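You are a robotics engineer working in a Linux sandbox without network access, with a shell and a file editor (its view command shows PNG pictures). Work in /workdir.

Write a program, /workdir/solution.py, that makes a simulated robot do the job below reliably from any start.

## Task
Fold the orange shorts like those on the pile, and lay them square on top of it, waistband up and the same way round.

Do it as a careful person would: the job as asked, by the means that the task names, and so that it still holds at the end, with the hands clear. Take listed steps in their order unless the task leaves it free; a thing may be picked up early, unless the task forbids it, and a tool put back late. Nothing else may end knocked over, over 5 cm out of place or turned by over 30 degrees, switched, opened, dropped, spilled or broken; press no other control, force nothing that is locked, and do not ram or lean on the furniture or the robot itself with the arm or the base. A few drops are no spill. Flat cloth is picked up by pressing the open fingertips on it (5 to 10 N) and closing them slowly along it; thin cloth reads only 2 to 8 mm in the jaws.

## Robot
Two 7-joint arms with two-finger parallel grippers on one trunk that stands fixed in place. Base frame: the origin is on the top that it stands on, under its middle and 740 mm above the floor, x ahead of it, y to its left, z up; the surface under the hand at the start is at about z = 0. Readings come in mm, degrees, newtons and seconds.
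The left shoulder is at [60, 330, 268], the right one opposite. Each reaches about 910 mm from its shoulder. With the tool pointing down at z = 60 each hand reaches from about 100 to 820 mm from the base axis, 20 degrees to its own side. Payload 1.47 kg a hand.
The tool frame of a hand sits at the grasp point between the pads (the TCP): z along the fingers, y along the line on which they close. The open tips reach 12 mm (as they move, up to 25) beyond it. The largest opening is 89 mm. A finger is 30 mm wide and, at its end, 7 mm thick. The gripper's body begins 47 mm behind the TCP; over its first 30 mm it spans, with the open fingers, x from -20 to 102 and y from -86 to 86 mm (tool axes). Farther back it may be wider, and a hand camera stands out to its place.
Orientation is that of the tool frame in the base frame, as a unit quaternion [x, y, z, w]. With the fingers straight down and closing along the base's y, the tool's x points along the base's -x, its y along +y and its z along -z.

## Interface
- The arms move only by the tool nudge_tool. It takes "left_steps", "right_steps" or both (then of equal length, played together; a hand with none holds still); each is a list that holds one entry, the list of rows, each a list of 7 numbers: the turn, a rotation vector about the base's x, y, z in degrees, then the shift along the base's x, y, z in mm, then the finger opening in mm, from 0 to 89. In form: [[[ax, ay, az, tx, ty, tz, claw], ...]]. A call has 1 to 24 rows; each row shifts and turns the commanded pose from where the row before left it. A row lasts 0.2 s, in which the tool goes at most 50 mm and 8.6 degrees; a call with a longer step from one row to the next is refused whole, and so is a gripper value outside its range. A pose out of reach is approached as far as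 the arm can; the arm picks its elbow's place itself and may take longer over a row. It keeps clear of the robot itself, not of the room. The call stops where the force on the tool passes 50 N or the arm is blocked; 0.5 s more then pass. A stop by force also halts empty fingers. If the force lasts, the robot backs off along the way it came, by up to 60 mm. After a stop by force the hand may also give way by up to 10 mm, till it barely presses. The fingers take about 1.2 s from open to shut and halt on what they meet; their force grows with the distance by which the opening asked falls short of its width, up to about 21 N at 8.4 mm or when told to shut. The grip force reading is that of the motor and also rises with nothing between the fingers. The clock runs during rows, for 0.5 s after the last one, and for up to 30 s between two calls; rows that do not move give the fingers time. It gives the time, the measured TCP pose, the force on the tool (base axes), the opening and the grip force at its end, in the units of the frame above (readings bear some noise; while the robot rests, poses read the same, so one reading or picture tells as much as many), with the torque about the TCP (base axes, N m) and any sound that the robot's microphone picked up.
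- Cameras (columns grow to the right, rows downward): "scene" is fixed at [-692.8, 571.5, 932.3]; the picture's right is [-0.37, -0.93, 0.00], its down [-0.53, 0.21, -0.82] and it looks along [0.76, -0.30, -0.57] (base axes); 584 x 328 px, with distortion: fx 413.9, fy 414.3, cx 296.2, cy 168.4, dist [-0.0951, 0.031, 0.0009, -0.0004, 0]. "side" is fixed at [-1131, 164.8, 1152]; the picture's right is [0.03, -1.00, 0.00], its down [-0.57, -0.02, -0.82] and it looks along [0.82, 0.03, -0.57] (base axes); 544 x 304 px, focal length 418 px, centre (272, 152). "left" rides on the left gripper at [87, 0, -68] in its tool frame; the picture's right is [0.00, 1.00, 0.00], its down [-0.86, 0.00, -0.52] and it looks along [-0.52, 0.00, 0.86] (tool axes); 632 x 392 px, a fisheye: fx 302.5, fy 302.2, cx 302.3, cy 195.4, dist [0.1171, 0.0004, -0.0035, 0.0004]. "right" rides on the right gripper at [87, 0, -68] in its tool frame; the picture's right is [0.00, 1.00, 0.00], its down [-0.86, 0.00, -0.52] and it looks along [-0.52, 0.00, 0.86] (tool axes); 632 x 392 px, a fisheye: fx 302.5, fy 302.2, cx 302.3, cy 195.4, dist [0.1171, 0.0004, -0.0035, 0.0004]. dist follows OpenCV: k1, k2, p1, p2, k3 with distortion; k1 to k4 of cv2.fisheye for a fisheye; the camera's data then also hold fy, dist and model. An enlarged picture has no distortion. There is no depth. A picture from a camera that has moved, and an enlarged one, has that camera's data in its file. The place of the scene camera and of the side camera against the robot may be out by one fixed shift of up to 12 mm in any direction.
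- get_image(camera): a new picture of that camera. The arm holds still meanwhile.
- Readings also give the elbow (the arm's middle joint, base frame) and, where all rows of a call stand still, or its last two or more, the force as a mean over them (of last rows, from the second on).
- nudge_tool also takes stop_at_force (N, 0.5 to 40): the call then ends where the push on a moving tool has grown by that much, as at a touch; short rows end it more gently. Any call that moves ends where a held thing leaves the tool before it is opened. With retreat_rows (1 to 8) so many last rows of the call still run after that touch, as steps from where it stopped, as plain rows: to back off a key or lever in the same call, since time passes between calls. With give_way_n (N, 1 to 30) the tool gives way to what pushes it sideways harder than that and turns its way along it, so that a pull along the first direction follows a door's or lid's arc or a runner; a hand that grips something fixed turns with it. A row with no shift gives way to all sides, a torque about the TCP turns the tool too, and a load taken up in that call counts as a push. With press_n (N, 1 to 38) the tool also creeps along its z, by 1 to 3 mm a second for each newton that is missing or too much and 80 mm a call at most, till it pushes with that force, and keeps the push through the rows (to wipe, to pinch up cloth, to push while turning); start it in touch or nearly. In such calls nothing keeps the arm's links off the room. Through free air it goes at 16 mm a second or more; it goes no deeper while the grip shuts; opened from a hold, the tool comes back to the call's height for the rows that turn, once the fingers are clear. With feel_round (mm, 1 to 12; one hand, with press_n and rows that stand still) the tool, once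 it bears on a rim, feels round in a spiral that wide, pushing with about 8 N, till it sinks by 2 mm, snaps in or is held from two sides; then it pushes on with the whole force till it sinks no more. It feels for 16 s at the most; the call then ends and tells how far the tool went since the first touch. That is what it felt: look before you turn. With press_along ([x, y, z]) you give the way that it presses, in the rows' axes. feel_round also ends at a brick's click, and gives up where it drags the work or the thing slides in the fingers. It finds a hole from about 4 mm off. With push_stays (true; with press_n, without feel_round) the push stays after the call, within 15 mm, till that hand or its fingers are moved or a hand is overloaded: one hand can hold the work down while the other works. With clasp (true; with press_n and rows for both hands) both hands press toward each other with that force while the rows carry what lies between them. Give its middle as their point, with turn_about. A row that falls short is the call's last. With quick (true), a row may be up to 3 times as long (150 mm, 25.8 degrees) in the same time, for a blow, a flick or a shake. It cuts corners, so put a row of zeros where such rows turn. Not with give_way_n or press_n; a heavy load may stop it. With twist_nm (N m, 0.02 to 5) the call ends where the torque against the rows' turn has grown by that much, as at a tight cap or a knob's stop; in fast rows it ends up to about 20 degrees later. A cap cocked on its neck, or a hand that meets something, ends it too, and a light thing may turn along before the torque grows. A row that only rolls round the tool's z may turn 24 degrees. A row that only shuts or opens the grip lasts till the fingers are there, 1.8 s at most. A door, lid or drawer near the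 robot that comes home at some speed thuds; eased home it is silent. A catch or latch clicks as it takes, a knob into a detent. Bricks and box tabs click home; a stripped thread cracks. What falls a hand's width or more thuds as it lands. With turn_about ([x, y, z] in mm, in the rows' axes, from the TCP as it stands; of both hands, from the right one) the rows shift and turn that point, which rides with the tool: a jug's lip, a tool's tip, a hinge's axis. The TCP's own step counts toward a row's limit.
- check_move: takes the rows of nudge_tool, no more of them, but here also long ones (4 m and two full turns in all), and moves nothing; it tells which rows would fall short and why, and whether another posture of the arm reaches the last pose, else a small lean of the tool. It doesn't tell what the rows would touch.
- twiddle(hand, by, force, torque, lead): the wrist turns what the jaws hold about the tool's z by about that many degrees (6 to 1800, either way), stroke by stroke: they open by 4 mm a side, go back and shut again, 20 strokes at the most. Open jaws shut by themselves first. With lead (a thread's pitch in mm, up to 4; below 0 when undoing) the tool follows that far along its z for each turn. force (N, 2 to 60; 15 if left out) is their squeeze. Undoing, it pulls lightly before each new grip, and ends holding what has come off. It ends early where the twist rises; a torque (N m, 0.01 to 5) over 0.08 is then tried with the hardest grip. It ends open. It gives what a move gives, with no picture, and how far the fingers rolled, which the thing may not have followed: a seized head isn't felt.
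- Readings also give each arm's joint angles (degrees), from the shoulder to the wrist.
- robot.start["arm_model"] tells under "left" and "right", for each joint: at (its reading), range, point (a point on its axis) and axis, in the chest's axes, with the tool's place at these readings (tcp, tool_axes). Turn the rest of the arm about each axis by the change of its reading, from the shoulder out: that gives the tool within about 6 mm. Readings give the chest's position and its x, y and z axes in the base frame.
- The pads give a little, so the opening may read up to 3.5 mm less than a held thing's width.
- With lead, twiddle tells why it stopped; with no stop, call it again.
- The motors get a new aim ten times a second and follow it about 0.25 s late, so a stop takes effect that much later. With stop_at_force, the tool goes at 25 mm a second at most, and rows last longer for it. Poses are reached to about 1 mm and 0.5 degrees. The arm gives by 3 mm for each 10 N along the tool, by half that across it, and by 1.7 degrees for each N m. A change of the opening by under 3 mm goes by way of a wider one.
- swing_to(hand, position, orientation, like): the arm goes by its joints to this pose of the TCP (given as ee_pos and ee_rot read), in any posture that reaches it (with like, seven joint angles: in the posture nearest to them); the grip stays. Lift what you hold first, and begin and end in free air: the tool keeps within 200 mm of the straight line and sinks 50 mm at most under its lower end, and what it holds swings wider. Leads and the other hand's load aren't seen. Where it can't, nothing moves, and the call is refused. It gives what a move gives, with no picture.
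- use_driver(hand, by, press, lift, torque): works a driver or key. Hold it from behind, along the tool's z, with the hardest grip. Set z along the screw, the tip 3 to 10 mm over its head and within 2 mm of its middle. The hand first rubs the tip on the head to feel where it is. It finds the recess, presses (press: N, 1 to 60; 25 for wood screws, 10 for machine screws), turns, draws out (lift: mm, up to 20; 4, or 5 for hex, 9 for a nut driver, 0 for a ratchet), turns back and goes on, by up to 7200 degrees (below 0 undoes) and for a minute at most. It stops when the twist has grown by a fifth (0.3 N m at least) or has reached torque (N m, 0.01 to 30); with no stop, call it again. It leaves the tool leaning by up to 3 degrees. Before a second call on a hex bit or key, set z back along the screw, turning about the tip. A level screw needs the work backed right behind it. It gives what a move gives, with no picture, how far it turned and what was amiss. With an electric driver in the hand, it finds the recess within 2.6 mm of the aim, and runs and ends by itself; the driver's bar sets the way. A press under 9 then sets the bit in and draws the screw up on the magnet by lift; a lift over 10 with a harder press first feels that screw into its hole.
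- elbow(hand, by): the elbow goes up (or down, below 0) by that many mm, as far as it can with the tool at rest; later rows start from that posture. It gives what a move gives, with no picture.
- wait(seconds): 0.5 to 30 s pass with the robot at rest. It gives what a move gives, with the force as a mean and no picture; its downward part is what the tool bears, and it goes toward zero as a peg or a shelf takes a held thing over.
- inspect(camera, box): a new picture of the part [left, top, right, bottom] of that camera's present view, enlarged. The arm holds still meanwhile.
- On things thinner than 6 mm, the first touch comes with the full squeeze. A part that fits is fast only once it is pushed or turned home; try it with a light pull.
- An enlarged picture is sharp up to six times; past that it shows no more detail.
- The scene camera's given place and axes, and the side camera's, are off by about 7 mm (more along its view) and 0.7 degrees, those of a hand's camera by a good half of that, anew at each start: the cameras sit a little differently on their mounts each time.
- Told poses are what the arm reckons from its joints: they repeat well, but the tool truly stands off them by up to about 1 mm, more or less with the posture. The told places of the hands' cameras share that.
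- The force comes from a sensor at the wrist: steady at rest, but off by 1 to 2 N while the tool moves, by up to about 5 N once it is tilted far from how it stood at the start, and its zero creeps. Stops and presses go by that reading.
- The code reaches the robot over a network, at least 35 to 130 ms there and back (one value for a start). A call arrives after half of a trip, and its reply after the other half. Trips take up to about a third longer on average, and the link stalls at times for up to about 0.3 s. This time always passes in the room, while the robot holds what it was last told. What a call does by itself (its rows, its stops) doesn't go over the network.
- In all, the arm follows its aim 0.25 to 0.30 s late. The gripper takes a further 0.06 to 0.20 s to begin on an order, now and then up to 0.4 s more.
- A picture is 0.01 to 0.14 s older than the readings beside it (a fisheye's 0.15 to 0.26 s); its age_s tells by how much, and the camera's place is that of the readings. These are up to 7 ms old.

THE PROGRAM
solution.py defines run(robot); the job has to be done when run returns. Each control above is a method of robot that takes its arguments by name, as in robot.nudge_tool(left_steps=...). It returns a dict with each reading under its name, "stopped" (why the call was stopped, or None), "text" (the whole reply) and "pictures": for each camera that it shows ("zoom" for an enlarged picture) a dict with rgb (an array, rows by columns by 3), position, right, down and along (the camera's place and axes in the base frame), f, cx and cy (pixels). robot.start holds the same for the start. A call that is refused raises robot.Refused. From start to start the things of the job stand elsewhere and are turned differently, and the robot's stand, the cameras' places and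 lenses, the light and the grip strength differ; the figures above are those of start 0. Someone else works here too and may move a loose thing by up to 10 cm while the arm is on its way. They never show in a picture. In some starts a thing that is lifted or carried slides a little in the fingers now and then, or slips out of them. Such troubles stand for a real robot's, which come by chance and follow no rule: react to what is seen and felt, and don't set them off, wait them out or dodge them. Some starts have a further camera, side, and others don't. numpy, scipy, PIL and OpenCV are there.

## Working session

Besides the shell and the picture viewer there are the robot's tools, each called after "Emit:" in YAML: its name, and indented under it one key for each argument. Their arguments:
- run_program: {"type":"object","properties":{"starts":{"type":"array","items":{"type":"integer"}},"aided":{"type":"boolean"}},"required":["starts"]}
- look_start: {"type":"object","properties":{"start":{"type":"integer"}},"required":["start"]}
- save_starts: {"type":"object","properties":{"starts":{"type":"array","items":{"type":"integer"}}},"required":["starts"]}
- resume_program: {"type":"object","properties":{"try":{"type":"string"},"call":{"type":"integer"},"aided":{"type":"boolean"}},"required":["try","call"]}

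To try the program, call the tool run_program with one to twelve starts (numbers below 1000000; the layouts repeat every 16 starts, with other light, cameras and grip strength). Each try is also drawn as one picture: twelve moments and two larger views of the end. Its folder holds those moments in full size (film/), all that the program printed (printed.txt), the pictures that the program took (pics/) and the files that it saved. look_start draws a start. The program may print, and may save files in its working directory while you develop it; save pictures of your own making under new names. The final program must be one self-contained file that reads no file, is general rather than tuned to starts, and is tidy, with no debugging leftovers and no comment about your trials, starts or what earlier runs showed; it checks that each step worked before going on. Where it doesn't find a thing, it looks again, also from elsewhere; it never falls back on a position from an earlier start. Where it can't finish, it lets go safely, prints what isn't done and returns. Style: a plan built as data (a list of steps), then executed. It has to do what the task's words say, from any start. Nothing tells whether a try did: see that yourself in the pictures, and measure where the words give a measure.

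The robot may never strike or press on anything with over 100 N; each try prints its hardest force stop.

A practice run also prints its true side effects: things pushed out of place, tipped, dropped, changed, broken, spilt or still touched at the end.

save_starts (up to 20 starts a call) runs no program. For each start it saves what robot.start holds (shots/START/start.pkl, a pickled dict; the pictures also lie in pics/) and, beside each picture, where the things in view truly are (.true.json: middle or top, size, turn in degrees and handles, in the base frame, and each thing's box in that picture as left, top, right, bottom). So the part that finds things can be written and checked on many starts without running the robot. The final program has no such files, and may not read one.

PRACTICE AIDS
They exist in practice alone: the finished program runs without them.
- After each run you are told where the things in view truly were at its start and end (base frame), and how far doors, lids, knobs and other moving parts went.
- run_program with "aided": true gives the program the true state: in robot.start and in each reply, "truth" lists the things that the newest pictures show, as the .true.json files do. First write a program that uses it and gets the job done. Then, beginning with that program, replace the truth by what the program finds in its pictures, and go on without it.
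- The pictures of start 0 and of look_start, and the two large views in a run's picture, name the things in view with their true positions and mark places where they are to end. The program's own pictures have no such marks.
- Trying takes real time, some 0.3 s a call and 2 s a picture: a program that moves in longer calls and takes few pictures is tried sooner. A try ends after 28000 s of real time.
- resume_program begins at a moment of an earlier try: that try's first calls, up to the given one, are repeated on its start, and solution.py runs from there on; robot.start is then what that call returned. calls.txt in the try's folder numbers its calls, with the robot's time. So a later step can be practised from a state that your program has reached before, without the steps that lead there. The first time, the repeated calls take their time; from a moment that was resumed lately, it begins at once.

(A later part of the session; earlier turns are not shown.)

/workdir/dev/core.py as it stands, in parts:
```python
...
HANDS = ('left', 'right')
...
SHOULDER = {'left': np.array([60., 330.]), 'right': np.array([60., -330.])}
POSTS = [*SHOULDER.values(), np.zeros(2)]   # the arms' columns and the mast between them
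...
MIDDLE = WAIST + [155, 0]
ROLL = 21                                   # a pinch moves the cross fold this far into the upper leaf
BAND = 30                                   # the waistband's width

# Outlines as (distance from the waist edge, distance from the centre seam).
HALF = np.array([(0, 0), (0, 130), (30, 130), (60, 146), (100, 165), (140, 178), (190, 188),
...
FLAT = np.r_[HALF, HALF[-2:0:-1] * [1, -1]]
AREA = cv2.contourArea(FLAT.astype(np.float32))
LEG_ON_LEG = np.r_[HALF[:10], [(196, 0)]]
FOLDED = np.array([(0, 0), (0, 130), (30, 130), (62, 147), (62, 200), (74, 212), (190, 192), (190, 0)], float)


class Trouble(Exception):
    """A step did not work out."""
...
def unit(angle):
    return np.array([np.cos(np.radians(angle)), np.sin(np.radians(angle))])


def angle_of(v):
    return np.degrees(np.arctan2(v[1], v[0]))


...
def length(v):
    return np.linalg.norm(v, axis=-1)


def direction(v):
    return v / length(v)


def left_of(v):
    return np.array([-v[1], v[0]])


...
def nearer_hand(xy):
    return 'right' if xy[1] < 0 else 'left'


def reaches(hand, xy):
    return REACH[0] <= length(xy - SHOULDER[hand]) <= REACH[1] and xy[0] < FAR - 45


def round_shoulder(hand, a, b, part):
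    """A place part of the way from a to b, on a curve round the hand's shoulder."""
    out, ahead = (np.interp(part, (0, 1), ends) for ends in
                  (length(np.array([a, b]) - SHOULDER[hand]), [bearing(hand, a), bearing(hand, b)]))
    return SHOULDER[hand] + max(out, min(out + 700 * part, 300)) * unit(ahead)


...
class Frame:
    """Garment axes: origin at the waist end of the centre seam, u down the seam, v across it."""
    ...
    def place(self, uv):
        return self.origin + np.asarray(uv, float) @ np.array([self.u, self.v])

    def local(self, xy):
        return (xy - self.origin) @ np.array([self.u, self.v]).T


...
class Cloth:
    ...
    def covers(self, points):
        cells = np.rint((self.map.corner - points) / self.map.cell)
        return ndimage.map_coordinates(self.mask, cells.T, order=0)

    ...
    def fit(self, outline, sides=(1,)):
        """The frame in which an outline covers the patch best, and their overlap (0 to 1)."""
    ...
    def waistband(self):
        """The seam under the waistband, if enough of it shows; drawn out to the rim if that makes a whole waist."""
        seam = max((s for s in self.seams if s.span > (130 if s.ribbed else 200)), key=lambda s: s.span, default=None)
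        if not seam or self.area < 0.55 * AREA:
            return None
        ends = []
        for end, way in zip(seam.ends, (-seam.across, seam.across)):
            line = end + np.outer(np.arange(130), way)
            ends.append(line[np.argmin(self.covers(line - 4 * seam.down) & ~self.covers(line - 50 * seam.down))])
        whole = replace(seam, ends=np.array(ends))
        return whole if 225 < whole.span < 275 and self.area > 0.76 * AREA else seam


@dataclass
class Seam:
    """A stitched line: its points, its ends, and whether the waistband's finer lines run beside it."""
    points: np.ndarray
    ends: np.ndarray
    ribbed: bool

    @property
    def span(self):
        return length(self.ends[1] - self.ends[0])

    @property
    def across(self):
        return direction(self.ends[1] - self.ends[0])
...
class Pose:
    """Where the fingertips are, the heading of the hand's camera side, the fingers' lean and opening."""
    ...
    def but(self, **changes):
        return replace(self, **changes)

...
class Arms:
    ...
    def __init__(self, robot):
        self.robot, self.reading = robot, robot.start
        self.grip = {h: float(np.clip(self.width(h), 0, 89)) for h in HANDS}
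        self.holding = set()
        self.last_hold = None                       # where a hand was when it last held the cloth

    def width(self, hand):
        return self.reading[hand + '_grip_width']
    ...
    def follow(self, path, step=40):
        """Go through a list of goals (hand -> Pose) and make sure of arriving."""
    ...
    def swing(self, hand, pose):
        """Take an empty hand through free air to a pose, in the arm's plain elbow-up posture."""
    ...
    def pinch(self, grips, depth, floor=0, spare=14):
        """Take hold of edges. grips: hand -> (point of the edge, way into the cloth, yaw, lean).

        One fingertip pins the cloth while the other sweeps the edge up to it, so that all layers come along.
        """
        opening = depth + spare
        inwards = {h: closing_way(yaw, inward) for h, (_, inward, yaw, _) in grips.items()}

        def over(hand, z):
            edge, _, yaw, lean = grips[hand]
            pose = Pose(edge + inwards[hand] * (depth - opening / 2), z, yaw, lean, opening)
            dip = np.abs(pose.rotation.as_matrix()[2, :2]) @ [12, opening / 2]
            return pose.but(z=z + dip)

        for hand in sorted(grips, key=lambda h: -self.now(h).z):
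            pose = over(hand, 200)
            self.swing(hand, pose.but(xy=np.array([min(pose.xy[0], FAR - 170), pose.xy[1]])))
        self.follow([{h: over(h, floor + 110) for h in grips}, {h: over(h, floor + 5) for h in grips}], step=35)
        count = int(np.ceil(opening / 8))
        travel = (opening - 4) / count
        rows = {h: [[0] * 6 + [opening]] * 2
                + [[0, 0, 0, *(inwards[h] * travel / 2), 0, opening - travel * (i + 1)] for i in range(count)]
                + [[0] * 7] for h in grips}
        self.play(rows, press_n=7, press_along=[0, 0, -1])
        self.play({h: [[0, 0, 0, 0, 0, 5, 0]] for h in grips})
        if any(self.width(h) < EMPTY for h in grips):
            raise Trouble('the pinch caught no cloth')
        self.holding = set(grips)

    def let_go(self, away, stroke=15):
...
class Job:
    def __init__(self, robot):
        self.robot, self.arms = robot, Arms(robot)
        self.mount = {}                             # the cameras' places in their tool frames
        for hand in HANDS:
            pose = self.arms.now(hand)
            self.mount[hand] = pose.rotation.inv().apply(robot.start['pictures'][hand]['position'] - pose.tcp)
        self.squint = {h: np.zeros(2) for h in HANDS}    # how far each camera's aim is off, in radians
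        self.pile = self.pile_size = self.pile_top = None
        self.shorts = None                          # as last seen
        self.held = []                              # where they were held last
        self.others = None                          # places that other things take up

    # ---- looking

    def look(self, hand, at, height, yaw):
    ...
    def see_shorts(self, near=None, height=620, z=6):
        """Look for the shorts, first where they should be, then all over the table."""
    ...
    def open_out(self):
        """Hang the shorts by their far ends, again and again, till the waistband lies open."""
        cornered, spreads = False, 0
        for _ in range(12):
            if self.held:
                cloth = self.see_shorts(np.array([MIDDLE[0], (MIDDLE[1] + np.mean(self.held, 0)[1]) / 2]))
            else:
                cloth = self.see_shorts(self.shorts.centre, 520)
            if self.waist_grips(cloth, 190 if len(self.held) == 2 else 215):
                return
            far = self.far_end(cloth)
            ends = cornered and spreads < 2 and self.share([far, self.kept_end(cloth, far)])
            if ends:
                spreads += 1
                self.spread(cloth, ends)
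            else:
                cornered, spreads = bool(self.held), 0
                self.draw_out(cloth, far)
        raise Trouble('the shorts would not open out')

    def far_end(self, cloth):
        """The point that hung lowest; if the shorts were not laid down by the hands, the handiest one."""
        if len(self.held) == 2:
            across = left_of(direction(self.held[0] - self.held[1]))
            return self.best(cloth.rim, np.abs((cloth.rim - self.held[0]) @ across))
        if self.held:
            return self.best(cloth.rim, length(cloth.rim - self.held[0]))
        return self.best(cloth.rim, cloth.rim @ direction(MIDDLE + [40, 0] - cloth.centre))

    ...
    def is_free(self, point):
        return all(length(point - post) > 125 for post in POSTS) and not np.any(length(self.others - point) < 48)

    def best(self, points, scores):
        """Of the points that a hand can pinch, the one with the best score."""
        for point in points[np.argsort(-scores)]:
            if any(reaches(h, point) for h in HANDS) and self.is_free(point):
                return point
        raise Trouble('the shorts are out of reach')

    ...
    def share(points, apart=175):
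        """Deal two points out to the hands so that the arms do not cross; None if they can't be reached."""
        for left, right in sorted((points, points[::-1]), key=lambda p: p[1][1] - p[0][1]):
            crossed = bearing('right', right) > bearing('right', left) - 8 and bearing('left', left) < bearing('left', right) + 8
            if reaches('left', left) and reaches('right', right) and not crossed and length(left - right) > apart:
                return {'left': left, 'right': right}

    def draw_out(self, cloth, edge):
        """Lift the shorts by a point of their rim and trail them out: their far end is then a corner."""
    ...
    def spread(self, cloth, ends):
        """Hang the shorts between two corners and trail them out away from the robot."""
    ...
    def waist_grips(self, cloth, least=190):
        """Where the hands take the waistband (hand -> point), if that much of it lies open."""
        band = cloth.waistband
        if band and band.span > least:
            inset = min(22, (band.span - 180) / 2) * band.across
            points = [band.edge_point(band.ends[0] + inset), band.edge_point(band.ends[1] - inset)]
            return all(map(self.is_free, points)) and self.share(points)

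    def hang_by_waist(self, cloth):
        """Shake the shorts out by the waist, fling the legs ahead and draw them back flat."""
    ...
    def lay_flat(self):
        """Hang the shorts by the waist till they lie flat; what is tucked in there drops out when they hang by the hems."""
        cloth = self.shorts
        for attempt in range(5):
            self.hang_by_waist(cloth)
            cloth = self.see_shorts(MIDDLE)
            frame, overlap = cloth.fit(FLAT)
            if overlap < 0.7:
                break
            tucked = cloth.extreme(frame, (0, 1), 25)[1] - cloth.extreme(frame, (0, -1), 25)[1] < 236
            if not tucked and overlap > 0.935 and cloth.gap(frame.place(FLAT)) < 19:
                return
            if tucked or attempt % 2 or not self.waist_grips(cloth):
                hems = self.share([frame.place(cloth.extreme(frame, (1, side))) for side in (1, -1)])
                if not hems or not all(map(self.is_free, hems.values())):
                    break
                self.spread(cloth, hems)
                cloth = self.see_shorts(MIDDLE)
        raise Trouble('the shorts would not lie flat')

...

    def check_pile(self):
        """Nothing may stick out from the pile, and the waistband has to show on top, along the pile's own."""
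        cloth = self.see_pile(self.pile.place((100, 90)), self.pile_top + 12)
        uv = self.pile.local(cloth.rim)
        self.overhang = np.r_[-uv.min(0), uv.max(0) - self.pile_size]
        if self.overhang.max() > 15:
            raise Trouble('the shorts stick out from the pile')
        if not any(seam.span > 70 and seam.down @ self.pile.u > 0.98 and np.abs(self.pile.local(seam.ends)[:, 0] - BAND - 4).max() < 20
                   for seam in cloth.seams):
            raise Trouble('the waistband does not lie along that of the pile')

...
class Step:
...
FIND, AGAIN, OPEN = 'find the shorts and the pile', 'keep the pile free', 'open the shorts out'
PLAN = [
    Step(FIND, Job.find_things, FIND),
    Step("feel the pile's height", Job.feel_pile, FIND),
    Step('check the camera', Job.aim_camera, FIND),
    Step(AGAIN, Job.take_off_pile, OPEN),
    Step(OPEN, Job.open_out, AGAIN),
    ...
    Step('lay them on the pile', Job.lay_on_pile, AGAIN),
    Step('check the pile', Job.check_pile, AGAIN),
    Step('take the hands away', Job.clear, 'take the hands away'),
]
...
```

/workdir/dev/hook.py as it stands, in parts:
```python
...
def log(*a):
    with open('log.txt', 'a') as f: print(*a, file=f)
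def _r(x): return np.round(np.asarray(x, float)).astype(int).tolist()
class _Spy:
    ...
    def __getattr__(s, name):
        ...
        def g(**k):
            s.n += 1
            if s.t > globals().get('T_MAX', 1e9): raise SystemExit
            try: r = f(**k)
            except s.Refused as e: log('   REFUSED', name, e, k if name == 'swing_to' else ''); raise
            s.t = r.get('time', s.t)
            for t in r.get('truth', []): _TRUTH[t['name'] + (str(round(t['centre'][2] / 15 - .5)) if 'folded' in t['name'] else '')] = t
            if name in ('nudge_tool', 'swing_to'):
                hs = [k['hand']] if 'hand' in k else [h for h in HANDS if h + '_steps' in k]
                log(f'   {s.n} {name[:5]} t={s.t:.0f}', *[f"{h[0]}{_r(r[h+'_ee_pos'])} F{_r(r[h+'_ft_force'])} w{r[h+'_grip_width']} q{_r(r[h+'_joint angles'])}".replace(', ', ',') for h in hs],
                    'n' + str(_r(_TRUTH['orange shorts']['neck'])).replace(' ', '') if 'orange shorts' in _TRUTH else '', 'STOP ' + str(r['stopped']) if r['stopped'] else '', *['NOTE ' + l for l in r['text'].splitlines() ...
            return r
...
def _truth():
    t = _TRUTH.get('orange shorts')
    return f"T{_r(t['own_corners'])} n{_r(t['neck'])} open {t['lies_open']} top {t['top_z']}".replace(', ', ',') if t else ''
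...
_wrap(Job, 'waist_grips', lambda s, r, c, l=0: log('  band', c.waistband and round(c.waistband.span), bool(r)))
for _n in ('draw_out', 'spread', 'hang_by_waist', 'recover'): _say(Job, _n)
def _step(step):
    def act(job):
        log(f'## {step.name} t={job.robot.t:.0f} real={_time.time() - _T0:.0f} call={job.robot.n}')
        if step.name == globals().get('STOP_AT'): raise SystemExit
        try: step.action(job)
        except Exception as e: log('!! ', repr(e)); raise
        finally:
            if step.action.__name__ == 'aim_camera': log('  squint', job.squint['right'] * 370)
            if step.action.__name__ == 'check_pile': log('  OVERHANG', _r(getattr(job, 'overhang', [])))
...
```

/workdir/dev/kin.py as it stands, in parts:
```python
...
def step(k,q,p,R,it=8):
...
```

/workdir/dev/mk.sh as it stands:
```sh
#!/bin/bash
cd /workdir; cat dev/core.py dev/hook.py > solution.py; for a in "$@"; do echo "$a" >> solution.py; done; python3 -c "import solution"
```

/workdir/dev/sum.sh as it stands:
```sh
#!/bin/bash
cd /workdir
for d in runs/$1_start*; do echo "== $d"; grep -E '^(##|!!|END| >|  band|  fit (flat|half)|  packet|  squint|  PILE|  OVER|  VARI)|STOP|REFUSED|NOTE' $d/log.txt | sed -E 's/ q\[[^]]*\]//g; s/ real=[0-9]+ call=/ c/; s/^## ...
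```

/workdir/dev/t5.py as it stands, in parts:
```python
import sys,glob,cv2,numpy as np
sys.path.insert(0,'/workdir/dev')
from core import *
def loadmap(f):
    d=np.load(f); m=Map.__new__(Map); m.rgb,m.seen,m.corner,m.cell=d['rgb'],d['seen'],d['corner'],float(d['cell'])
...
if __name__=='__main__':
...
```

```bash
cd /workdir/dev; cp core.py core_flip.py; cp core_v3.py core.py; python3 - <<'E'
s=open('core.py').read()
def rep(a,b):
    global s
    assert s.count(a)==1,(s.count(a),a)
    s=s.replace(a,b)
rep('''        return whole if 225 < whole.span < 275 and self.area > 0.76 * AREA else seam
''','''        return whole if 225 < whole.span < 275 and self.area > 0.76 * AREA else seam

    def shows_back(self):
        """Whether a whole waistband is seen from behind. The front's dips in the middle, where the back peeps out."""
        band = self.waistband
        if not band or band.span < 215:
            return False
        frame = Frame(band.ends.mean(0), band.down)
        u, v = frame.local(np.concatenate([s.points for s in self.seams if s.down @ band.down > 0.8])).T
        middle, *sides = (u[(np.abs(v - at) < 20) & (np.abs(u) < 35)] for at in (0, -75, 75))
        sides = [np.percentile(strip, 80) for strip in sides if len(strip)]
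        if not sides or not len(middle):
            return False
        seam = np.percentile(middle, 80)
        return seam - np.mean(sides) < 5.5 and not self.covers(frame.place([(seam - BAND - 3, 0)]))[0]
''')
rep('''def round_shoulder(''','''def off_arm(hand, xy, point):
    """How far a point is from the arm of a hand at xy, seen from above."""
    arm, point = xy - SHOULDER[hand], point - SHOULDER[hand]
    return length(point - arm * np.clip(point @ arm / (arm @ arm), 0, 1))


def round_shoulder(''')
rep('''            if reaches('left', left) and reaches('right', right) and not crossed and length(left - right) > apart:
''','''            room = min(off_arm('left', left, right), off_arm('right', right, left))
            if reaches('left', left) and reaches('right', right) and not crossed and room > 105 and length(left - right) > apart:
''')
rep('''        self.last_hold = None                       # where a hand was when it last held the cloth
''','''        self.last_hold = None                       # where a hand was when it last held the cloth
        self.missed = []                            # edges that were tried in vain since the last good pinch
''')
rep('''        opening = depth + spare
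''','''        opening = depth + spare
        self.missed += [edge for edge, *_ in grips.values()]
''')
rep('''        self.holding = set(grips)
''','''        self.holding, self.missed = set(grips), []
''')
rep('''        return all(length(point - post) > 125 for post in POSTS) and not np.any(length(self.others - point) < 48)
''','''        return (all(length(point - post) > 125 for post in POSTS) and not np.any(length(self.others - point) < 48)
                and sum(length(point - edge) < 35 for edge in self.arms.missed) < 2)
''')
rep('''        self.others = None                          # places that other things take up
''','''        self.others = None                          # places that other things take up
        self.seam = None                            # the frame of the folding on the table
        self.turns = 0                              # how often the shorts were turned to get their front up
''')
rep('''        """Hang the shorts by their far ends, again and again, till the waistband lies open."""
        cornered, spreads = False, 0
        for _ in range(12):''','''        """Hang the shorts by their far ends, again and again, till the waistband lies open, front up."""
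        cornered, spreads = False, 0
        for _ in range(16):''')
rep('''            if self.waist_grips(cloth, 190 if len(self.held) == 2 else 215):
                return
''','''            if self.wrong_side_up(cloth):
                self.swap_legs(cloth)
                cornered, spreads = True, 0
                continue
            if self.waist_grips(cloth, 190 if len(self.held) == 2 else 215):
                return
''')
rep('''    def far_end(self, cloth):''','''    def wrong_side_up(self, cloth):
        """Those on the pile have their front folded in, so the front has to lie up."""
        return self.turns < TURNS and cloth.shows_back() and cloth.waistband.down[0] > 0.7

    def swap_legs(self, cloth):
        """Draw the left leg over to the right: spread from there, the shorts lie the other side up."""
        self.turns += 1
        rim = np.array([point for point in cloth.rim if reaches('right', point)]).reshape(-1, 2)
        down = cloth.waistband.down
        self.draw_out(cloth, self.best(rim, rim @ (down + left_of(down))))

    def far_end(self, cloth):''')
rep('''        cloth = self.shorts
        for attempt in range(5):
            self.hang_by_waist(cloth)
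            cloth = self.see_shorts(MIDDLE)
            frame, overlap = cloth.fit(FLAT)
''','''        for attempt in range(7):
            self.hang_by_waist(self.shorts)
            cloth = self.see_shorts(MIDDLE)
            if self.wrong_side_up(cloth):
                self.open_out()
                continue
            frame, overlap = cloth.fit(FLAT)
''')
rep('''                self.spread(cloth, hems)
                cloth = self.see_shorts(MIDDLE)
''','''                self.spread(cloth, hems)
                self.see_shorts(MIDDLE)
''')
rep("overlap > 0.935 and cloth.gap","overlap > 0.93 and cloth.gap")
rep('''    def check_pile(self):''','''    def pat_down(self):
        """Press the folds of the packet flat with the closed fingertips."""
        hand = nearer_hand(self.pile.origin)
        path = []
        for xy in self.pile.place(PATS):
            lean = np.clip((270 - length(xy - SHOULDER[hand])) / 4.5, 0, 38)
            down = Pose(xy, self.pile_top + 11 + lean / 8, angle_of(-self.pile.u), lean * direction(SHOULDER[hand] - xy))
            up = down.but(z=self.pile_top + 65)
            path += [up, up, down, down, up]
        self.arms.swing(hand, path[0].but(z=self.pile_top + 140))
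        self.arms.follow([{hand: pose} for pose in (*path, path[-1].but(z=self.pile_top + 140))], step=30)

    def check_pile(self):''')
rep('''    Step('check the pile', Job.check_pile, AGAIN),
''','''    Step('pat them down', Job.pat_down, 'check the pile'),
    Step('check the pile', Job.check_pile, AGAIN),
''')
rep('''BAND = 30                                   # the waistband's width
''','''BAND = 30                                   # the waistband's width
TURNS = 5                                   # so often at most the shorts are turned to get their front up
''')
rep('''(190, 192), (190, 0)], float)
''','''(190, 192), (190, 0)], float)
PATS = [(172, 95), (172, 135), (170, 172), (125, 182), (82, 186), (115, 150), (68, 132), (20, 115), (20, 65),
        (20, 18), (70, 18), (120, 18), (170, 20), (172, 57), (100, 85)]
''')
open('core.py','w').write(s)
s=open('hook.py').read()
s=s.replace("'hang_by_waist', 'recover')","'hang_by_waist', 'recover', 'swap_legs')")
s=s.replace("""            if step.action.__name__ == 'aim_camera':""","""            if step.action.__name__ == 'lay_on_pile' and job.robot.start.get('truth'):
                try: job.check_pile()
                except Trouble: pass
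                log('  BEFORE', _r(job.overhang))
            if step.action.__name__ == 'aim_camera':""")
s=s.replace("""'n' + str(_r(_TRUTH['orange shorts']['neck'])).replace(' ', '') if""","""'top%d' % _TRUTH['orange shorts']['top_z'] if""")
open('hook.py','w').write(s)
E
cat > x3.py <<'E'
def _side(job):
    p = job.pile.place((95, 100))
    job.arms.swing('right', Pose(p + [200, 30], 130, 0, np.array([-40, 0]), 0))
    job.robot.inspect(camera='right', box=[150, 60, 460, 260]); log(' side', _truth())
def _set(job):
    job.pile = Frame(np.array([193., -400.5]), unit(182.8), 1); job.pile_size = np.array([192., 212]); job.pile_top = 45.3
    job.check_pile(); log(job.overhang)
PLAN[:] = [_step(Step(FIND, _set, FIND)), PLAN[-3], PLAN[-2], _step(Step('side', _side, FIND))]
_init = Job.__init__
def _i(self, robot):
    robot.start = dict(robot.start); robot.start['pictures'] = {h: robot.get_image(camera=h)['pictures'][h] for h in HANDS}
    _init(self, robot)
Job.__init__ = _i
E
cat > t14.py <<'E'
import sys,glob,re
from t5 import *
n=0
for run in sys.argv[1:]:
  for d in sorted(glob.glob(f'/workdir/runs/{run}_start*')):
    L=open(d+'/log.txt').read()
    for m in re.finditer(r'> (hang_by_waist|spread)(?:(?!seen m|!!).)*? seen m(\d+)',L,re.S):
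        c,t=loadmap(f'{d}/m{int(m[2]):02d}.npz'); b=c.waistband
        if not b or b.span<215: continue
        fr=Frame(b.ends.mean(0),b.down); uvt=fr.local(t[:,:2]); face=int(np.sign(uvt[3,1]-uvt[2,1])); n+=1
        if (face>0)!=c.shows_back(): print(d,m[2],m[1],face)
print(n)
E
python3 t14.py 022 025; cd ..; dev/mk.sh "TROUBLES=1" "T_MAX=560" "$(cat dev/x3.py)"
```

```text
99
```

Emit:
resume_program:
  try: "runs/022_start44"
  call: 110
  aided: true

```text
start 44: the program ran to its end; ended at 266 s after 17 calls; force stops 0; side effects: none; picture: runs/026_start44/film.png
truly, at the start (base frame, mm): orange shorts middle [101.0, 160.0, 33.0], its own corners (two of the hem, then the upper outer ends) [[142.0, 154.0, 1.0], [124.0, 235.0, 2.0], [73.0, 198.0, 1.0], [75.0, 157.0, 1.0]], the middle of its top edge [1.0, 145.0, 6.0], 25% lying open; blue plug middle [499.0, 581.0, 7.0], turned -90.0 degrees; blue t-shirt middle [340.0, 261.0, 29.0], its own corners (two of the hem, then the upper outer ends) [[442.0, 213.0, 2.0], [343.0, 324.0, 1.0], [343.0, 303.0, 20.0], [376.0, 181.0, 1.0]], the middle of its top edge [272.0, 283.0, 5.0], 21% lying open
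truly, at the end (base frame, mm): orange shorts middle [85.0, -499.0, 57.0], its own corners (two of the hem, then the upper outer ends) [[160.0, -590.0, 50.0], [111.0, -563.0, 48.0], [188.0, -527.0, 64.0], [181.0, -528.0, 46.0]], the middle of its top edge [187.0, -419.0, 47.0], 31% lying open; blue t-shirt middle [326.0, -627.0, 28.0], its own corners (two of the hem, then the upper outer ends) [[348.0, -545.0, 2.0], [426.0, -710.0, 9.0], [303.0, -684.0, 1.0], [309.0, -600.0, 1.0]], the middle of its top edge [306.0, -692.0, 3.0], 20% lying open; folded orange shorts middle [102.0, -514.0, 38.0], turned -86.0 degrees; folded orange shorts middle [95.0, -524.0, 22.0], turned -85.0 degrees; folded orange shorts middle [99.0, -519.0, 7.0], turned -88.0 degrees; blue t-shirt middle [340.0, 261.0, 29.0], its own corners (two of the hem, then the upper outer ends) [[442.0, 213.0, 2.0], [343.0, 324.0, 1.0], [343.0, 303.0, 20.0], [376.0, 181.0, 1.0]], the middle of its top edge [272.0, 283.0, 5.0], 21% lying open
The shorts lie folded on the pile.
```

```bash
cd /workdir; cut -c1-260 runs/026_start44/log.txt; python3 - <<'E'
import cv2,glob,numpy as np
fs=sorted(glob.glob('/workdir/runs/026_start44/pics/*zoom.png'))
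ims=[cv2.resize(cv2.imread(f),(460,460)) for f in fs]; ims[-1]=ims[-1][::-1,::-1]
cv2.imwrite('/workdir/dev/m2.png',np.hstack(ims))
E
```

```text
## find the shorts and the pile t=219 real=8 call=2
   3 swing t=223 r[179,-484,335] F[1,0,0] w31.9 q[-40,-45,4,136,-12,103,131] top88 
 pile m01 [99, -503] [([102, -514, 38], -86.0), ([95, -524, 22], -85.0), ([99, -519, 7], -88.0)] T[[161,-587,52],[112,-562,49],[187,-525,71],[181,-527,46]] n[187,-419,48] open 0.3 top 88.0
[ 5.73735782  1.60752259  2.00728719 -1.18807886]
## pat them down t=223 real=18 call=5
   6 swing t=228 r[24,-512,209] F[0,0,0] w31.9 q[-80,-41,-18,152,-9,89,-92] top88 
   7 nudge t=234 r[31,-582,109] F[1,0,0] w0.0 q[-78,-32,-21,165,-14,50,-88] top82 
   8 nudge t=239 r[86,-560,108] F[0,0,0] w0.0 q[-71,-32,-14,165,-8,56,-80] top82 
   9 nudge t=245 r[182,-473,108] F[0,-1,0] w0.0 q[-57,-30,7,164,4,66,-56] top82 
   10 nudge t=250 r[76,-439,81] F[1,0,1] w0.0 q[-69,-21,-14,166,-4,73,-80] top79 
   11 nudge t=255 r[99,-500,108] F[0,0,0] w0.0 q[-68,-29,-10,163,-4,69,-76] top79 
   12 nudge t=257 r[99,-500,208] F[0,0,0] w0.0 q[-68,-39,-8,152,-3,90,-75] top79 
## check the pile t=257 real=175 call=12
   13 swing t=262 r[180,-484,335] F[0,0,0] w0.0 q[-40,-45,4,136,-12,103,132] top79 
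 pile m02 [98, -503] [([102, -514, 38], -86.0), ([95, -524, 22], -85.0), ([99, -519, 7], -88.0)] T[[160,-590,50],[111,-563,48],[188,-527,64],[181,-528,46]] n[187,-419,47] open 0.31 top 79.0
  OVERHANG [5, 2, 3, -1]
## side t=262 real=187 call=15
   16 swing t=266 r[319,-474,149] F[0,-1,0] w0.0 q[-20,5,1,127,-12,87,-14] top79 
 side T[[160,-590,50],[111,-563,48],[188,-527,64],[181,-528,46]] n[187,-419,47] open 0.31 top 79.0
END real=196
```

View /workdir/dev/m2.png

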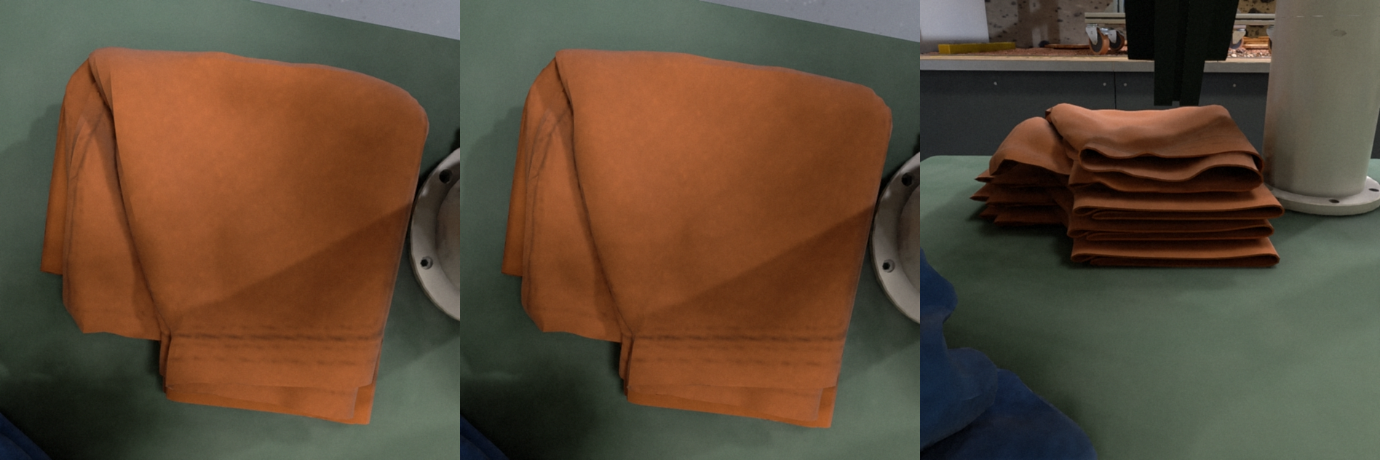

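```bash
cd /workdir; sed -i 's/path\[-1\].but(z=self.pile_top + 140))\], step=30)/path[-1].but(z=self.pile_top + 140, grip=45))], step=30)/' dev/core.py; grep -n "grip=45))\], step=30" dev/core.py; dev/mk.sh "TROUBLES=3" "T_MAX=520"; cat dev/s2.sh
```

```text
995:        self.arms.follow([{hand: pose} for pose in (*path, path[-1].but(z=self.pile_top + 140, grip=45))], step=30)
#!/bin/bash
cd /workdir; dev/sum.sh $1 70 | grep -v '^##find' | sed -E 's/\| [0-9]+ (nudge|swing)[^|]*//g; s/\| REFUSED[^|]*/|REF/g; s/##([a-z]+ [a-z]+)[a-z ]* t/#\1 t/g' | tr '\n' ' ' | sed 's/== runs\//\n/g'; echo
```

Emit:
run_program:
  starts: [64,65,66,67,68,69,70,71,72,73,76,77]
  aided: true

```text
start 64: the program ran to its end; ended at 306 s after 134 calls; force stops 0; side effects: none; picture: runs/027_start64/film.png
truly, at the start (base frame, mm): orange shorts middle [103.0, 160.0, 27.0], its own corners (two of the hem, then the upper outer ends) [[103.0, 207.0, 2.0], [101.0, 107.0, 1.0], [94.0, 103.0, 32.0], [47.0, 115.0, 2.0]], the middle of its top edge [113.0, 78.0, 28.0], 27% lying open; blue t-shirt middle [340.0, 260.0, 29.0], its own corners (two of the hem, then the upper outer ends) [[442.0, 212.0, 2.0], [343.0, 324.0, 1.0], [343.0, 303.0, 20.0], [376.0, 181.0, 1.0]], the middle of its top edge [272.0, 283.0, 5.0], 21% lying open; blue plug middle [499.0, 581.0, 7.0], turned -90.0 degrees
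truly, at the end (base frame, mm): orange shorts middle [112.0, -496.0, 56.0], its own corners (two of the hem, then the upper outer ends) [[162.0, -609.0, 47.0], [182.0, -592.0, 54.0], [206.0, -521.0, 54.0], [210.0, -533.0, 67.0]], the middle of its top edge [216.0, -409.0, 60.0], 33% lying open; blue t-shirt middle [340.0, 260.0, 29.0], its own corners (two of the hem, then the upper outer ends) [[442.0, 212.0, 2.0], [343.0, 324.0, 1.0], [343.0, 303.0, 20.0], [376.0, 181.0, 1.0]], the middle of its top edge [272.0, 283.0, 5.0], 21% lying open; folded orange shorts middle [121.0, -509.0, 38.0], turned -89.0 degrees; folded orange shorts middle [113.0, -520.0, 22.0], turned -88.0 degrees; blue t-shirt middle [326.0, -627.0, 28.0], its own corners (two of the hem, then the upper outer ends) [[348.0, -545.0, 2.0], [425.0, -710.0, 9.0], [302.0, -684.0, 1.0], [309.0, -600.0, 1.0]], the middle of its top edge [306.0, -692.0, 3.0], 20% lying open; folded orange shorts middle [117.0, -513.0, 7.0], turned -90.0 degrees
The shorts lie folded on the pile.

start 65: the program ran to its end; ended at 318 s after 145 calls; force stops 0; side effects: none; picture: runs/027_start65/film.png
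truly, at the start (base frame, mm): orange shorts middle [101.0, 160.0, 33.0], its own corners (two of the hem, then the upper outer ends) [[142.0, 154.0, 1.0], [124.0, 235.0, 2.0], [73.0, 198.0, 1.0], [75.0, 157.0, 1.0]], the middle of its top edge [1.0, 145.0, 6.0], 25% lying open; blue plug middle [499.0, 581.0, 7.0], turned -90.0 degrees; blue t-shirt middle [340.0, 261.0, 29.0], its own corners (two of the hem, then the upper outer ends) [[442.0, 213.0, 2.0], [343.0, 324.0, 1.0], [343.0, 303.0, 20.0], [376.0, 181.0, 1.0]], the middle of its top edge [272.0, 283.0, 5.0], 21% lying open
truly, at the end (base frame, mm): orange shorts middle [90.0, -511.0, 57.0], its own corners (two of the hem, then the upper outer ends) [[136.0, -620.0, 45.0], [155.0, -614.0, 49.0], [179.0, -539.0, 47.0], [183.0, -547.0, 59.0]], the middle of its top edge [194.0, -427.0, 61.0], 32% lying open; blue t-shirt middle [340.0, 261.0, 28.0], its own corners (two of the hem, then the upper outer ends) [[442.0, 213.0, 2.0], [343.0, 324.0, 1.0], [343.0, 303.0, 20.0], [376.0, 181.0, 1.0]], the middle of its top edge [272.0, 283.0, 5.0], 21% lying open; blue t-shirt middle [326.0, -627.0, 28.0], its own corners (two of the hem, then the upper outer ends) [[348.0, -545.0, 2.0], [426.0, -710.0, 9.0], [303.0, -684.0, 1.0], [309.0, -600.0, 1.0]], the middle of its top edge [306.0, -692.0, 3.0], 20% lying open; folded orange shorts middle [96.0, -529.0, 38.0], turned -94.0 degrees
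The shorts lie folded on the pile.

start 66: the program ran to its end; ended at 521 s after 248 calls; force stops 0; side effects: crew shorts is still touched; picture: runs/027_start66/film.png
truly, at the start (base frame, mm): orange shorts middle [101.0, 160.0, 33.0], its own corners (two of the hem, then the upper outer ends) [[142.0, 154.0, 1.0], [124.0, 235.0, 2.0], [73.0, 198.0, 1.0], [75.0, 157.0, 1.0]], the middle of its top edge [1.0, 145.0, 6.0], 25% lying open; blue plug middle [499.0, 581.0, 7.0], turned -90.0 degrees; blue t-shirt middle [340.0, 260.0, 29.0], its own corners (two of the hem, then the upper outer ends) [[442.0, 212.0, 2.0], [343.0, 324.0, 1.0], [343.0, 303.0, 20.0], [376.0, 181.0, 1.0]], the middle of its top edge [272.0, 283.0, 5.0], 21% lying open
truly, at the end (base frame, mm): orange shorts middle [468.0, -67.0, 47.0], its own corners (two of the hem, then the upper outer ends) [[587.0, -249.0, 12.0], [596.0, 108.0, 18.0], [417.0, 62.0, 144.0], [415.0, -185.0, 148.0]], the middle of its top edge [405.0, -72.0, 140.0], 56% lying open; blue t-shirt middle [340.0, 260.0, 29.0], its own corners (two of the hem, then the upper outer ends) [[442.0, 212.0, 2.0], [343.0, 324.0, 1.0], [343.0, 303.0, 20.0], [376.0, 181.0, 1.0]], the middle of its top edge [272.0, 283.0, 5.0], 21% lying open

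start 67: the program ran to its end; ended at 521 s after 233 calls; force stops 0; side effects: crew shorts is still touched; picture: runs/027_start67/film.png
truly, at the start (base frame, mm): orange shorts middle [101.0, 160.0, 33.0], its own corners (two of the hem, then the upper outer ends) [[142.0, 154.0, 1.0], [124.0, 235.0, 2.0], [73.0, 198.0, 1.0], [75.0, 157.0, 1.0]], the middle of its top edge [1.0, 145.0, 6.0], 25% lying open; blue plug middle [499.0, 581.0, 7.0], turned -90.0 degrees; blue t-shirt middle [340.0, 261.0, 29.0], its own corners (two of the hem, then the upper outer ends) [[442.0, 213.0, 2.0], [343.0, 324.0, 1.0], [343.0, 303.0, 20.0], [376.0, 181.0, 1.0]], the middle of its top edge [272.0, 283.0, 5.0], 21% lying open
truly, at the end (base frame, mm): orange shorts middle [473.0, -72.0, 43.0], its own corners (two of the hem, then the upper outer ends) [[601.0, -246.0, 16.0], [603.0, 101.0, 18.0], [412.0, 49.0, 158.0], [417.0, -190.0, 144.0]], the middle of its top edge [394.0, -68.0, 133.0], 58% lying open; blue t-shirt middle [340.0, 261.0, 28.0], its own corners (two of the hem, then the upper outer ends) [[442.0, 213.0, 2.0], [343.0, 324.0, 1.0], [343.0, 303.0, 20.0], [376.0, 181.0, 1.0]], the middle of its top edge [272.0, 283.0, 5.0], 21% lying open
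lay them flat: the cloth slipped out of the fingers

start 68: the program ran to its end; ended at 523 s after 256 calls; force stops 0; side effects: crew shorts is still touched; picture: runs/027_start68/film.png
truly, at the start (base frame, mm): orange shorts middle [45.0, 150.0, 33.0], its own corners (two of the hem, then the upper outer ends) [[4.0, 156.0, 1.0], [22.0, 75.0, 2.0], [73.0, 112.0, 1.0], [71.0, 153.0, 1.0]], the middle of its top edge [145.0, 165.0, 6.0], 25% lying open; blue t-shirt middle [290.0, 260.0, 29.0], its own corners (two of the hem, then the upper outer ends) [[392.0, 212.0, 2.0], [293.0, 324.0, 1.0], [293.0, 303.0, 20.0], [326.0, 181.0, 1.0]], the middle of its top edge [222.0, 283.0, 5.0], 21% lying open; blue plug middle [449.0, 581.0, 7.0], turned -90.0 degrees
truly, at the end (base frame, mm): orange shorts middle [395.0, -194.0, 16.0], its own corners (two of the hem, then the upper outer ends) [[472.0, -390.0, 15.0], [359.0, -2.0, 18.0], [403.0, -83.0, 23.0], [438.0, -285.0, 12.0]], the middle of its top edge [425.0, -179.0, 5.0], 43% lying open; blue t-shirt middle [290.0, 260.0, 29.0], its own corners (two of the hem, then the upper outer ends) [[392.0, 212.0, 2.0], [293.0, 324.0, 1.0], [293.0, 303.0, 20.0], [326.0, 181.0, 1.0]], the middle of its top edge [222.0, 283.0, 5.0], 21% lying open; blue t-shirt middle [276.0, -627.0, 28.0], its own corners (two of the hem, then the upper outer ends) [[298.0, -545.0, 2.0], [375.0, -710.0, 9.0], [252.0, -684.0, 1.0], [259.0, -600.0, 1.0]], the middle of its top edge [256.0, -692.0, 3.0], 20% lying open; folded orange shorts middle [51.0, -521.0, 7.0], turned -98.0 degrees; folded orange shorts middle [55.0, -525.0, 38.0], turned -96.0 degrees; folded orange shorts middle [45.0, -530.0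, 22.0], turned -95.0 degrees
fold leg on leg: the cloth slipped out of the fingers
lay them on the pile: the folded shorts are not the shape of those on the pile

start 69: the program ran to its end; ended at 522 s after 239 calls; force stops 0; side effects: crew shorts is still touched; picture: runs/027_start69/film.png
truly, at the start (base frame, mm): orange shorts middle [101.0, 160.0, 33.0], its own corners (two of the hem, then the upper outer ends) [[142.0, 154.0, 1.0], [124.0, 235.0, 2.0], [73.0, 198.0, 1.0], [75.0, 157.0, 1.0]], the middle of its top edge [1.0, 145.0, 6.0], 25% lying open; blue t-shirt middle [340.0, 261.0, 29.0], its own corners (two of the hem, then the upper outer ends) [[442.0, 213.0, 2.0], [343.0, 324.0, 1.0], [343.0, 303.0, 20.0], [376.0, 181.0, 1.0]], the middle of its top edge [272.0, 283.0, 5.0], 21% lying open; blue plug middle [499.0, 581.0, 7.0], turned -90.0 degrees
truly, at the end (base frame, mm): orange shorts middle [401.0, -160.0, 8.0], its own corners (two of the hem, then the upper outer ends) [[552.0, -275.0, 4.0], [554.0, -253.0, 19.0], [253.0, -182.0, 36.0], [247.0, -182.0, 15.0]], the middle of its top edge [238.0, -71.0, 7.0], 50% lying open; blue t-shirt middle [326.0, -627.0, 28.0], its own corners (two of the hem, then the upper outer ends) [[348.0, -545.0, 2.0], [426.0, -710.0, 9.0], [303.0, -684.0, 1.0], [309.0, -600.0, 1.0]], the middle of its top edge [306.0, -692.0, 3.0], 20% lying open
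lay them on the pile: the folded shorts are not the shape of those on the pile

start 70: the program ran to its end; ended at 397 s after 181 calls; force stops 0; side effects: none; picture: runs/027_start70/film.png
truly, at the start (base frame, mm): orange shorts middle [95.0, 150.0, 33.0], its own corners (two of the hem, then the upper outer ends) [[54.0, 156.0, 1.0], [72.0, 75.0, 2.0], [123.0, 112.0, 1.0], [121.0, 153.0, 1.0]], the middle of its top edge [195.0, 165.0, 6.0], 25% lying open; blue plug middle [499.0, 581.0, 7.0], turned -90.0 degrees; blue t-shirt middle [340.0, 260.0, 29.0], its own corners (two of the hem, then the upper outer ends) [[442.0, 212.0, 2.0], [343.0, 324.0, 1.0], [343.0, 303.0, 20.0], [376.0, 181.0, 1.0]], the middle of its top edge [272.0, 283.0, 5.0], 21% lying open
truly, at the end (base frame, mm): orange shorts middle [106.0, -504.0, 57.0], its own corners (two of the hem, then the upper outer ends) [[137.0, -617.0, 50.0], [158.0, -599.0, 56.0], [197.0, -545.0, 47.0], [196.0, -549.0, 72.0]], the middle of its top edge [218.0, -437.0, 61.0], 31% lying open; blue t-shirt middle [340.0, 260.0, 29.0], its own corners (two of the hem, then the upper outer ends) [[442.0, 212.0, 2.0], [343.0, 324.0, 1.0], [343.0, 303.0, 20.0], [376.0, 181.0, 1.0]], the middle of its top edge [272.0, 283.0, 5.0], 21% lying open; folded orange shorts middle [115.0, -519.0, 38.0], turned -97.0 degrees; blue t-shirt middle [326.0, -627.0, 28.0], its own corners (two of the hem, then the upper outer ends) [[348.0, -545.0, 2.0], [425.0, -710.0, 9.0], [302.0, -684.0, 1.0], [309.0, -600.0, 1.0]], the middle of its top edge [306.0, -692.0, 3.0], 20% lying open; folded orange shorts middle [103.0, -522.0, 22.0], turned -96.0 degrees; folded orange shorts middle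 [111.0, -513.0, 7.0], turned -99.0 degrees
The shorts lie folded on the pile.

start 71: the program ran to its end; ended at 494 s after 219 calls; force stops 0; side effects: none; picture: runs/027_start71/film.png
truly, at the start (base frame, mm): orange shorts middle [101.0, 160.0, 33.0], its own corners (two of the hem, then the upper outer ends) [[142.0, 154.0, 1.0], [124.0, 235.0, 2.0], [73.0, 198.0, 1.0], [75.0, 157.0, 1.0]], the middle of its top edge [1.0, 145.0, 6.0], 25% lying open; blue plug middle [499.0, 581.0, 7.0], turned -90.0 degrees; blue t-shirt middle [340.0, 260.0, 29.0], its own corners (two of the hem, then the upper outer ends) [[442.0, 212.0, 2.0], [343.0, 324.0, 1.0], [343.0, 303.0, 20.0], [376.0, 181.0, 1.0]], the middle of its top edge [272.0, 283.0, 5.0], 21% lying open
truly, at the end (base frame, mm): orange shorts middle [93.0, -535.0, 57.0], its own corners (two of the hem, then the upper outer ends) [[136.0, -614.0, 49.0], [166.0, -630.0, 39.0], [188.0, -548.0, 47.0], [189.0, -557.0, 71.0]], the middle of its top edge [186.0, -439.0, 62.0], 31% lying open; blue t-shirt middle [340.0, 261.0, 28.0], its own corners (two of the hem, then the upper outer ends) [[442.0, 213.0, 2.0], [343.0, 324.0, 1.0], [343.0, 303.0, 20.0], [376.0, 181.0, 1.0]], the middle of its top edge [272.0, 283.0, 5.0], 21% lying open; blue t-shirt middle [326.0, -627.0, 28.0], its own corners (two of the hem, then the upper outer ends) [[348.0, -545.0, 2.0], [425.0, -710.0, 9.0], [302.0, -684.0, 1.0], [309.0, -600.0, 1.0]], the middle of its top edge [306.0, -692.0, 3.0], 20% lying open; folded orange shorts middle [96.0, -548.0, 38.0], turned -85.0 degrees
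The shorts lie folded on the pile.

start 72: the program ran to its end; ended at 495 s after 217 calls; force stops 0; side effects: none; picture: runs/027_start72/film.png
truly, at the start (base frame, mm): orange shorts middle [101.0, 160.0, 33.0], its own corners (two of the hem, then the upper outer ends) [[142.0, 154.0, 1.0], [124.0, 235.0, 2.0], [73.0, 198.0, 1.0], [75.0, 157.0, 1.0]], the middle of its top edge [1.0, 145.0, 6.0], 25% lying open; blue plug middle [499.0, 581.0, 7.0], turned -90.0 degrees; blue t-shirt middle [340.0, 260.0, 29.0], its own corners (two of the hem, then the upper outer ends) [[442.0, 212.0, 2.0], [343.0, 324.0, 1.0], [343.0, 303.0, 20.0], [376.0, 181.0, 1.0]], the middle of its top edge [272.0, 283.0, 5.0], 21% lying open
truly, at the end (base frame, mm): orange shorts middle [111.0, -497.0, 56.0], its own corners (two of the hem, then the upper outer ends) [[148.0, -597.0, 51.0], [178.0, -581.0, 50.0], [207.0, -519.0, 50.0], [209.0, -538.0, 56.0]], the middle of its top edge [215.0, -417.0, 61.0], 32% lying open; blue t-shirt middle [340.0, 260.0, 29.0], its own corners (two of the hem, then the upper outer ends) [[442.0, 212.0, 2.0], [343.0, 324.0, 1.0], [343.0, 303.0, 20.0], [376.0, 181.0, 1.0]], the middle of its top edge [272.0, 283.0, 5.0], 21% lying open; folded orange shorts middle [116.0, -511.0, 38.0], turned -90.0 degrees; folded orange shorts middle [108.0, -522.0, 22.0], turned -89.0 degrees; blue t-shirt middle [326.0, -627.0, 28.0], its own corners (two of the hem, then the upper outer ends) [[348.0, -545.0, 2.0], [425.0, -710.0, 9.0], [302.0, -684.0, 1.0], [309.0, -600.0, 1.0]], the middle of its top edge [306.0, -692.0, 3.0], 20% lying open; folded orange shorts middle [112.0, -514.0, 7.0], turned -91.0 degrees
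The shorts lie folded on the pile.

start 73: the program ran to its end; ended at 361 s after 161 calls; force stops 0; side effects: none; picture: runs/027_start73/film.png
truly, at the start (base frame, mm): orange shorts middle [51.0, 160.0, 33.0], its own corners (two of the hem, then the upper outer ends) [[92.0, 154.0, 1.0], [74.0, 235.0, 2.0], [23.0, 198.0, 1.0], [25.0, 157.0, 1.0]], the middle of its top edge [-49.0, 145.0, 6.0], 25% lying open; blue plug middle [449.0, 581.0, 7.0], turned -90.0 degrees; blue t-shirt middle [290.0, 260.0, 29.0], its own corners (two of the hem, then the upper outer ends) [[392.0, 212.0, 2.0], [293.0, 324.0, 1.0], [293.0, 303.0, 20.0], [326.0, 181.0, 1.0]], the middle of its top edge [222.0, 283.0, 5.0], 21% lying open
truly, at the end (base frame, mm): orange shorts middle [46.0, -562.0, 56.0], its own corners (two of the hem, then the upper outer ends) [[95.0, -673.0, 52.0], [116.0, -655.0, 57.0], [140.0, -583.0, 49.0], [144.0, -591.0, 65.0]], the middle of its top edge [146.0, -476.0, 66.0], 32% lying open; blue t-shirt middle [290.0, 260.0, 29.0], its own corners (two of the hem, then the upper outer ends) [[392.0, 212.0, 2.0], [293.0, 324.0, 1.0], [293.0, 303.0, 20.0], [326.0, 181.0, 1.0]], the middle of its top edge [222.0, 283.0, 5.0], 21% lying open; blue plug middle [449.0, 581.0, 7.0], turned -90.0 degrees; blue t-shirt middle [275.0, -627.0, 27.0], its own corners (two of the hem, then the upper outer ends) [[298.0, -545.0, 2.0], [375.0, -710.0, 9.0], [252.0, -684.0, 1.0], [259.0, -600.0, 1.0]], the middle of its top edge [256.0, -692.0, 3.0], 21% lying open
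The shorts lie folded on the pile.

start 76: the program ran to its end; ended at 317 s after 144 calls; force stops 0; side effects: none; picture: runs/027_start76/film.png
truly, at the start (base frame, mm): orange shorts middle [101.0, 160.0, 33.0], its own corners (two of the hem, then the upper outer ends) [[142.0, 154.0, 1.0], [124.0, 235.0, 2.0], [73.0, 198.0, 1.0], [75.0, 157.0, 1.0]], the middle of its top edge [1.0, 145.0, 6.0], 25% lying open; blue plug middle [499.0, 581.0, 7.0], turned -90.0 degrees; blue t-shirt middle [340.0, 261.0, 29.0], its own corners (two of the hem, then the upper outer ends) [[442.0, 213.0, 2.0], [343.0, 324.0, 1.0], [343.0, 303.0, 20.0], [376.0, 181.0, 1.0]], the middle of its top edge [272.0, 283.0, 5.0], 21% lying open
truly, at the end (base frame, mm): orange shorts middle [92.0, -499.0, 56.0], its own corners (two of the hem, then the upper outer ends) [[137.0, -596.0, 51.0], [162.0, -583.0, 56.0], [198.0, -520.0, 46.0], [203.0, -528.0, 65.0]], the middle of its top edge [196.0, -407.0, 62.0], 33% lying open; blue t-shirt middle [340.0, 261.0, 28.0], its own corners (two of the hem, then the upper outer ends) [[442.0, 213.0, 2.0], [343.0, 324.0, 1.0], [343.0, 303.0, 20.0], [376.0, 181.0, 1.0]], the middle of its top edge [272.0, 283.0, 5.0], 21% lying open; folded orange shorts middle [102.0, -514.0, 38.0], turned -86.0 degrees; blue t-shirt middle [326.0, -627.0, 28.0], its own corners (two of the hem, then the upper outer ends) [[348.0, -545.0, 2.0], [426.0, -710.0, 9.0], [303.0, -684.0, 1.0], [309.0, -600.0, 1.0]], the middle of its top edge [306.0, -692.0, 3.0], 20% lying open; folded orange shorts middle [95.0, -524.0, 22.0], turned -85.0 degrees; folded orange shorts middle [99.0, -519.0, 7.0], turned -88.0 degrees
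The shorts lie folded on the pile.

start 77: the program ran to its end; ended at 329 s after 146 calls; force stops 0; side effects: none; picture: runs/027_start77/film.png
truly, at the start (base frame, mm): orange shorts middle [101.0, 160.0, 33.0], its own corners (two of the hem, then the upper outer ends) [[142.0, 154.0, 1.0], [124.0, 235.0, 2.0], [73.0, 198.0, 1.0], [75.0, 157.0, 1.0]], the middle of its top edge [1.0, 145.0, 6.0], 25% lying open; blue plug middle [499.0, 581.0, 7.0], turned -90.0 degrees; blue t-shirt middle [340.0, 260.0, 29.0], its own corners (two of the hem, then the upper outer ends) [[442.0, 212.0, 2.0], [343.0, 324.0, 1.0], [343.0, 303.0, 20.0], [376.0, 181.0, 1.0]], the middle of its top edge [272.0, 283.0, 5.0], 21% lying open
truly, at the end (base frame, mm): orange shorts middle [84.0, -526.0, 56.0], its own corners (two of the hem, then the upper outer ends) [[126.0, -620.0, 47.0], [151.0, -618.0, 50.0], [178.0, -562.0, 47.0], [172.0, -571.0, 74.0]], the middle of its top edge [191.0, -448.0, 59.0], 30% lying open; blue t-shirt middle [340.0, 260.0, 29.0], its own corners (two of the hem, then the upper outer ends) [[442.0, 212.0, 2.0], [343.0, 324.0, 1.0], [343.0, 303.0, 20.0], [376.0, 181.0, 1.0]], the middle of its top edge [272.0, 283.0, 5.0], 21% lying open; blue t-shirt middle [326.0, -627.0, 28.0], its own corners (two of the hem, then the upper outer ends) [[348.0, -545.0, 2.0], [425.0, -710.0, 9.0], [302.0, -684.0, 1.0], [309.0, -600.0, 1.0]], the middle of its top edge [306.0, -692.0, 3.0], 20% lying open; folded orange shorts middle [94.0, -535.0, 38.0], turned -90.0 degrees
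The shorts lie folded on the pile.
```

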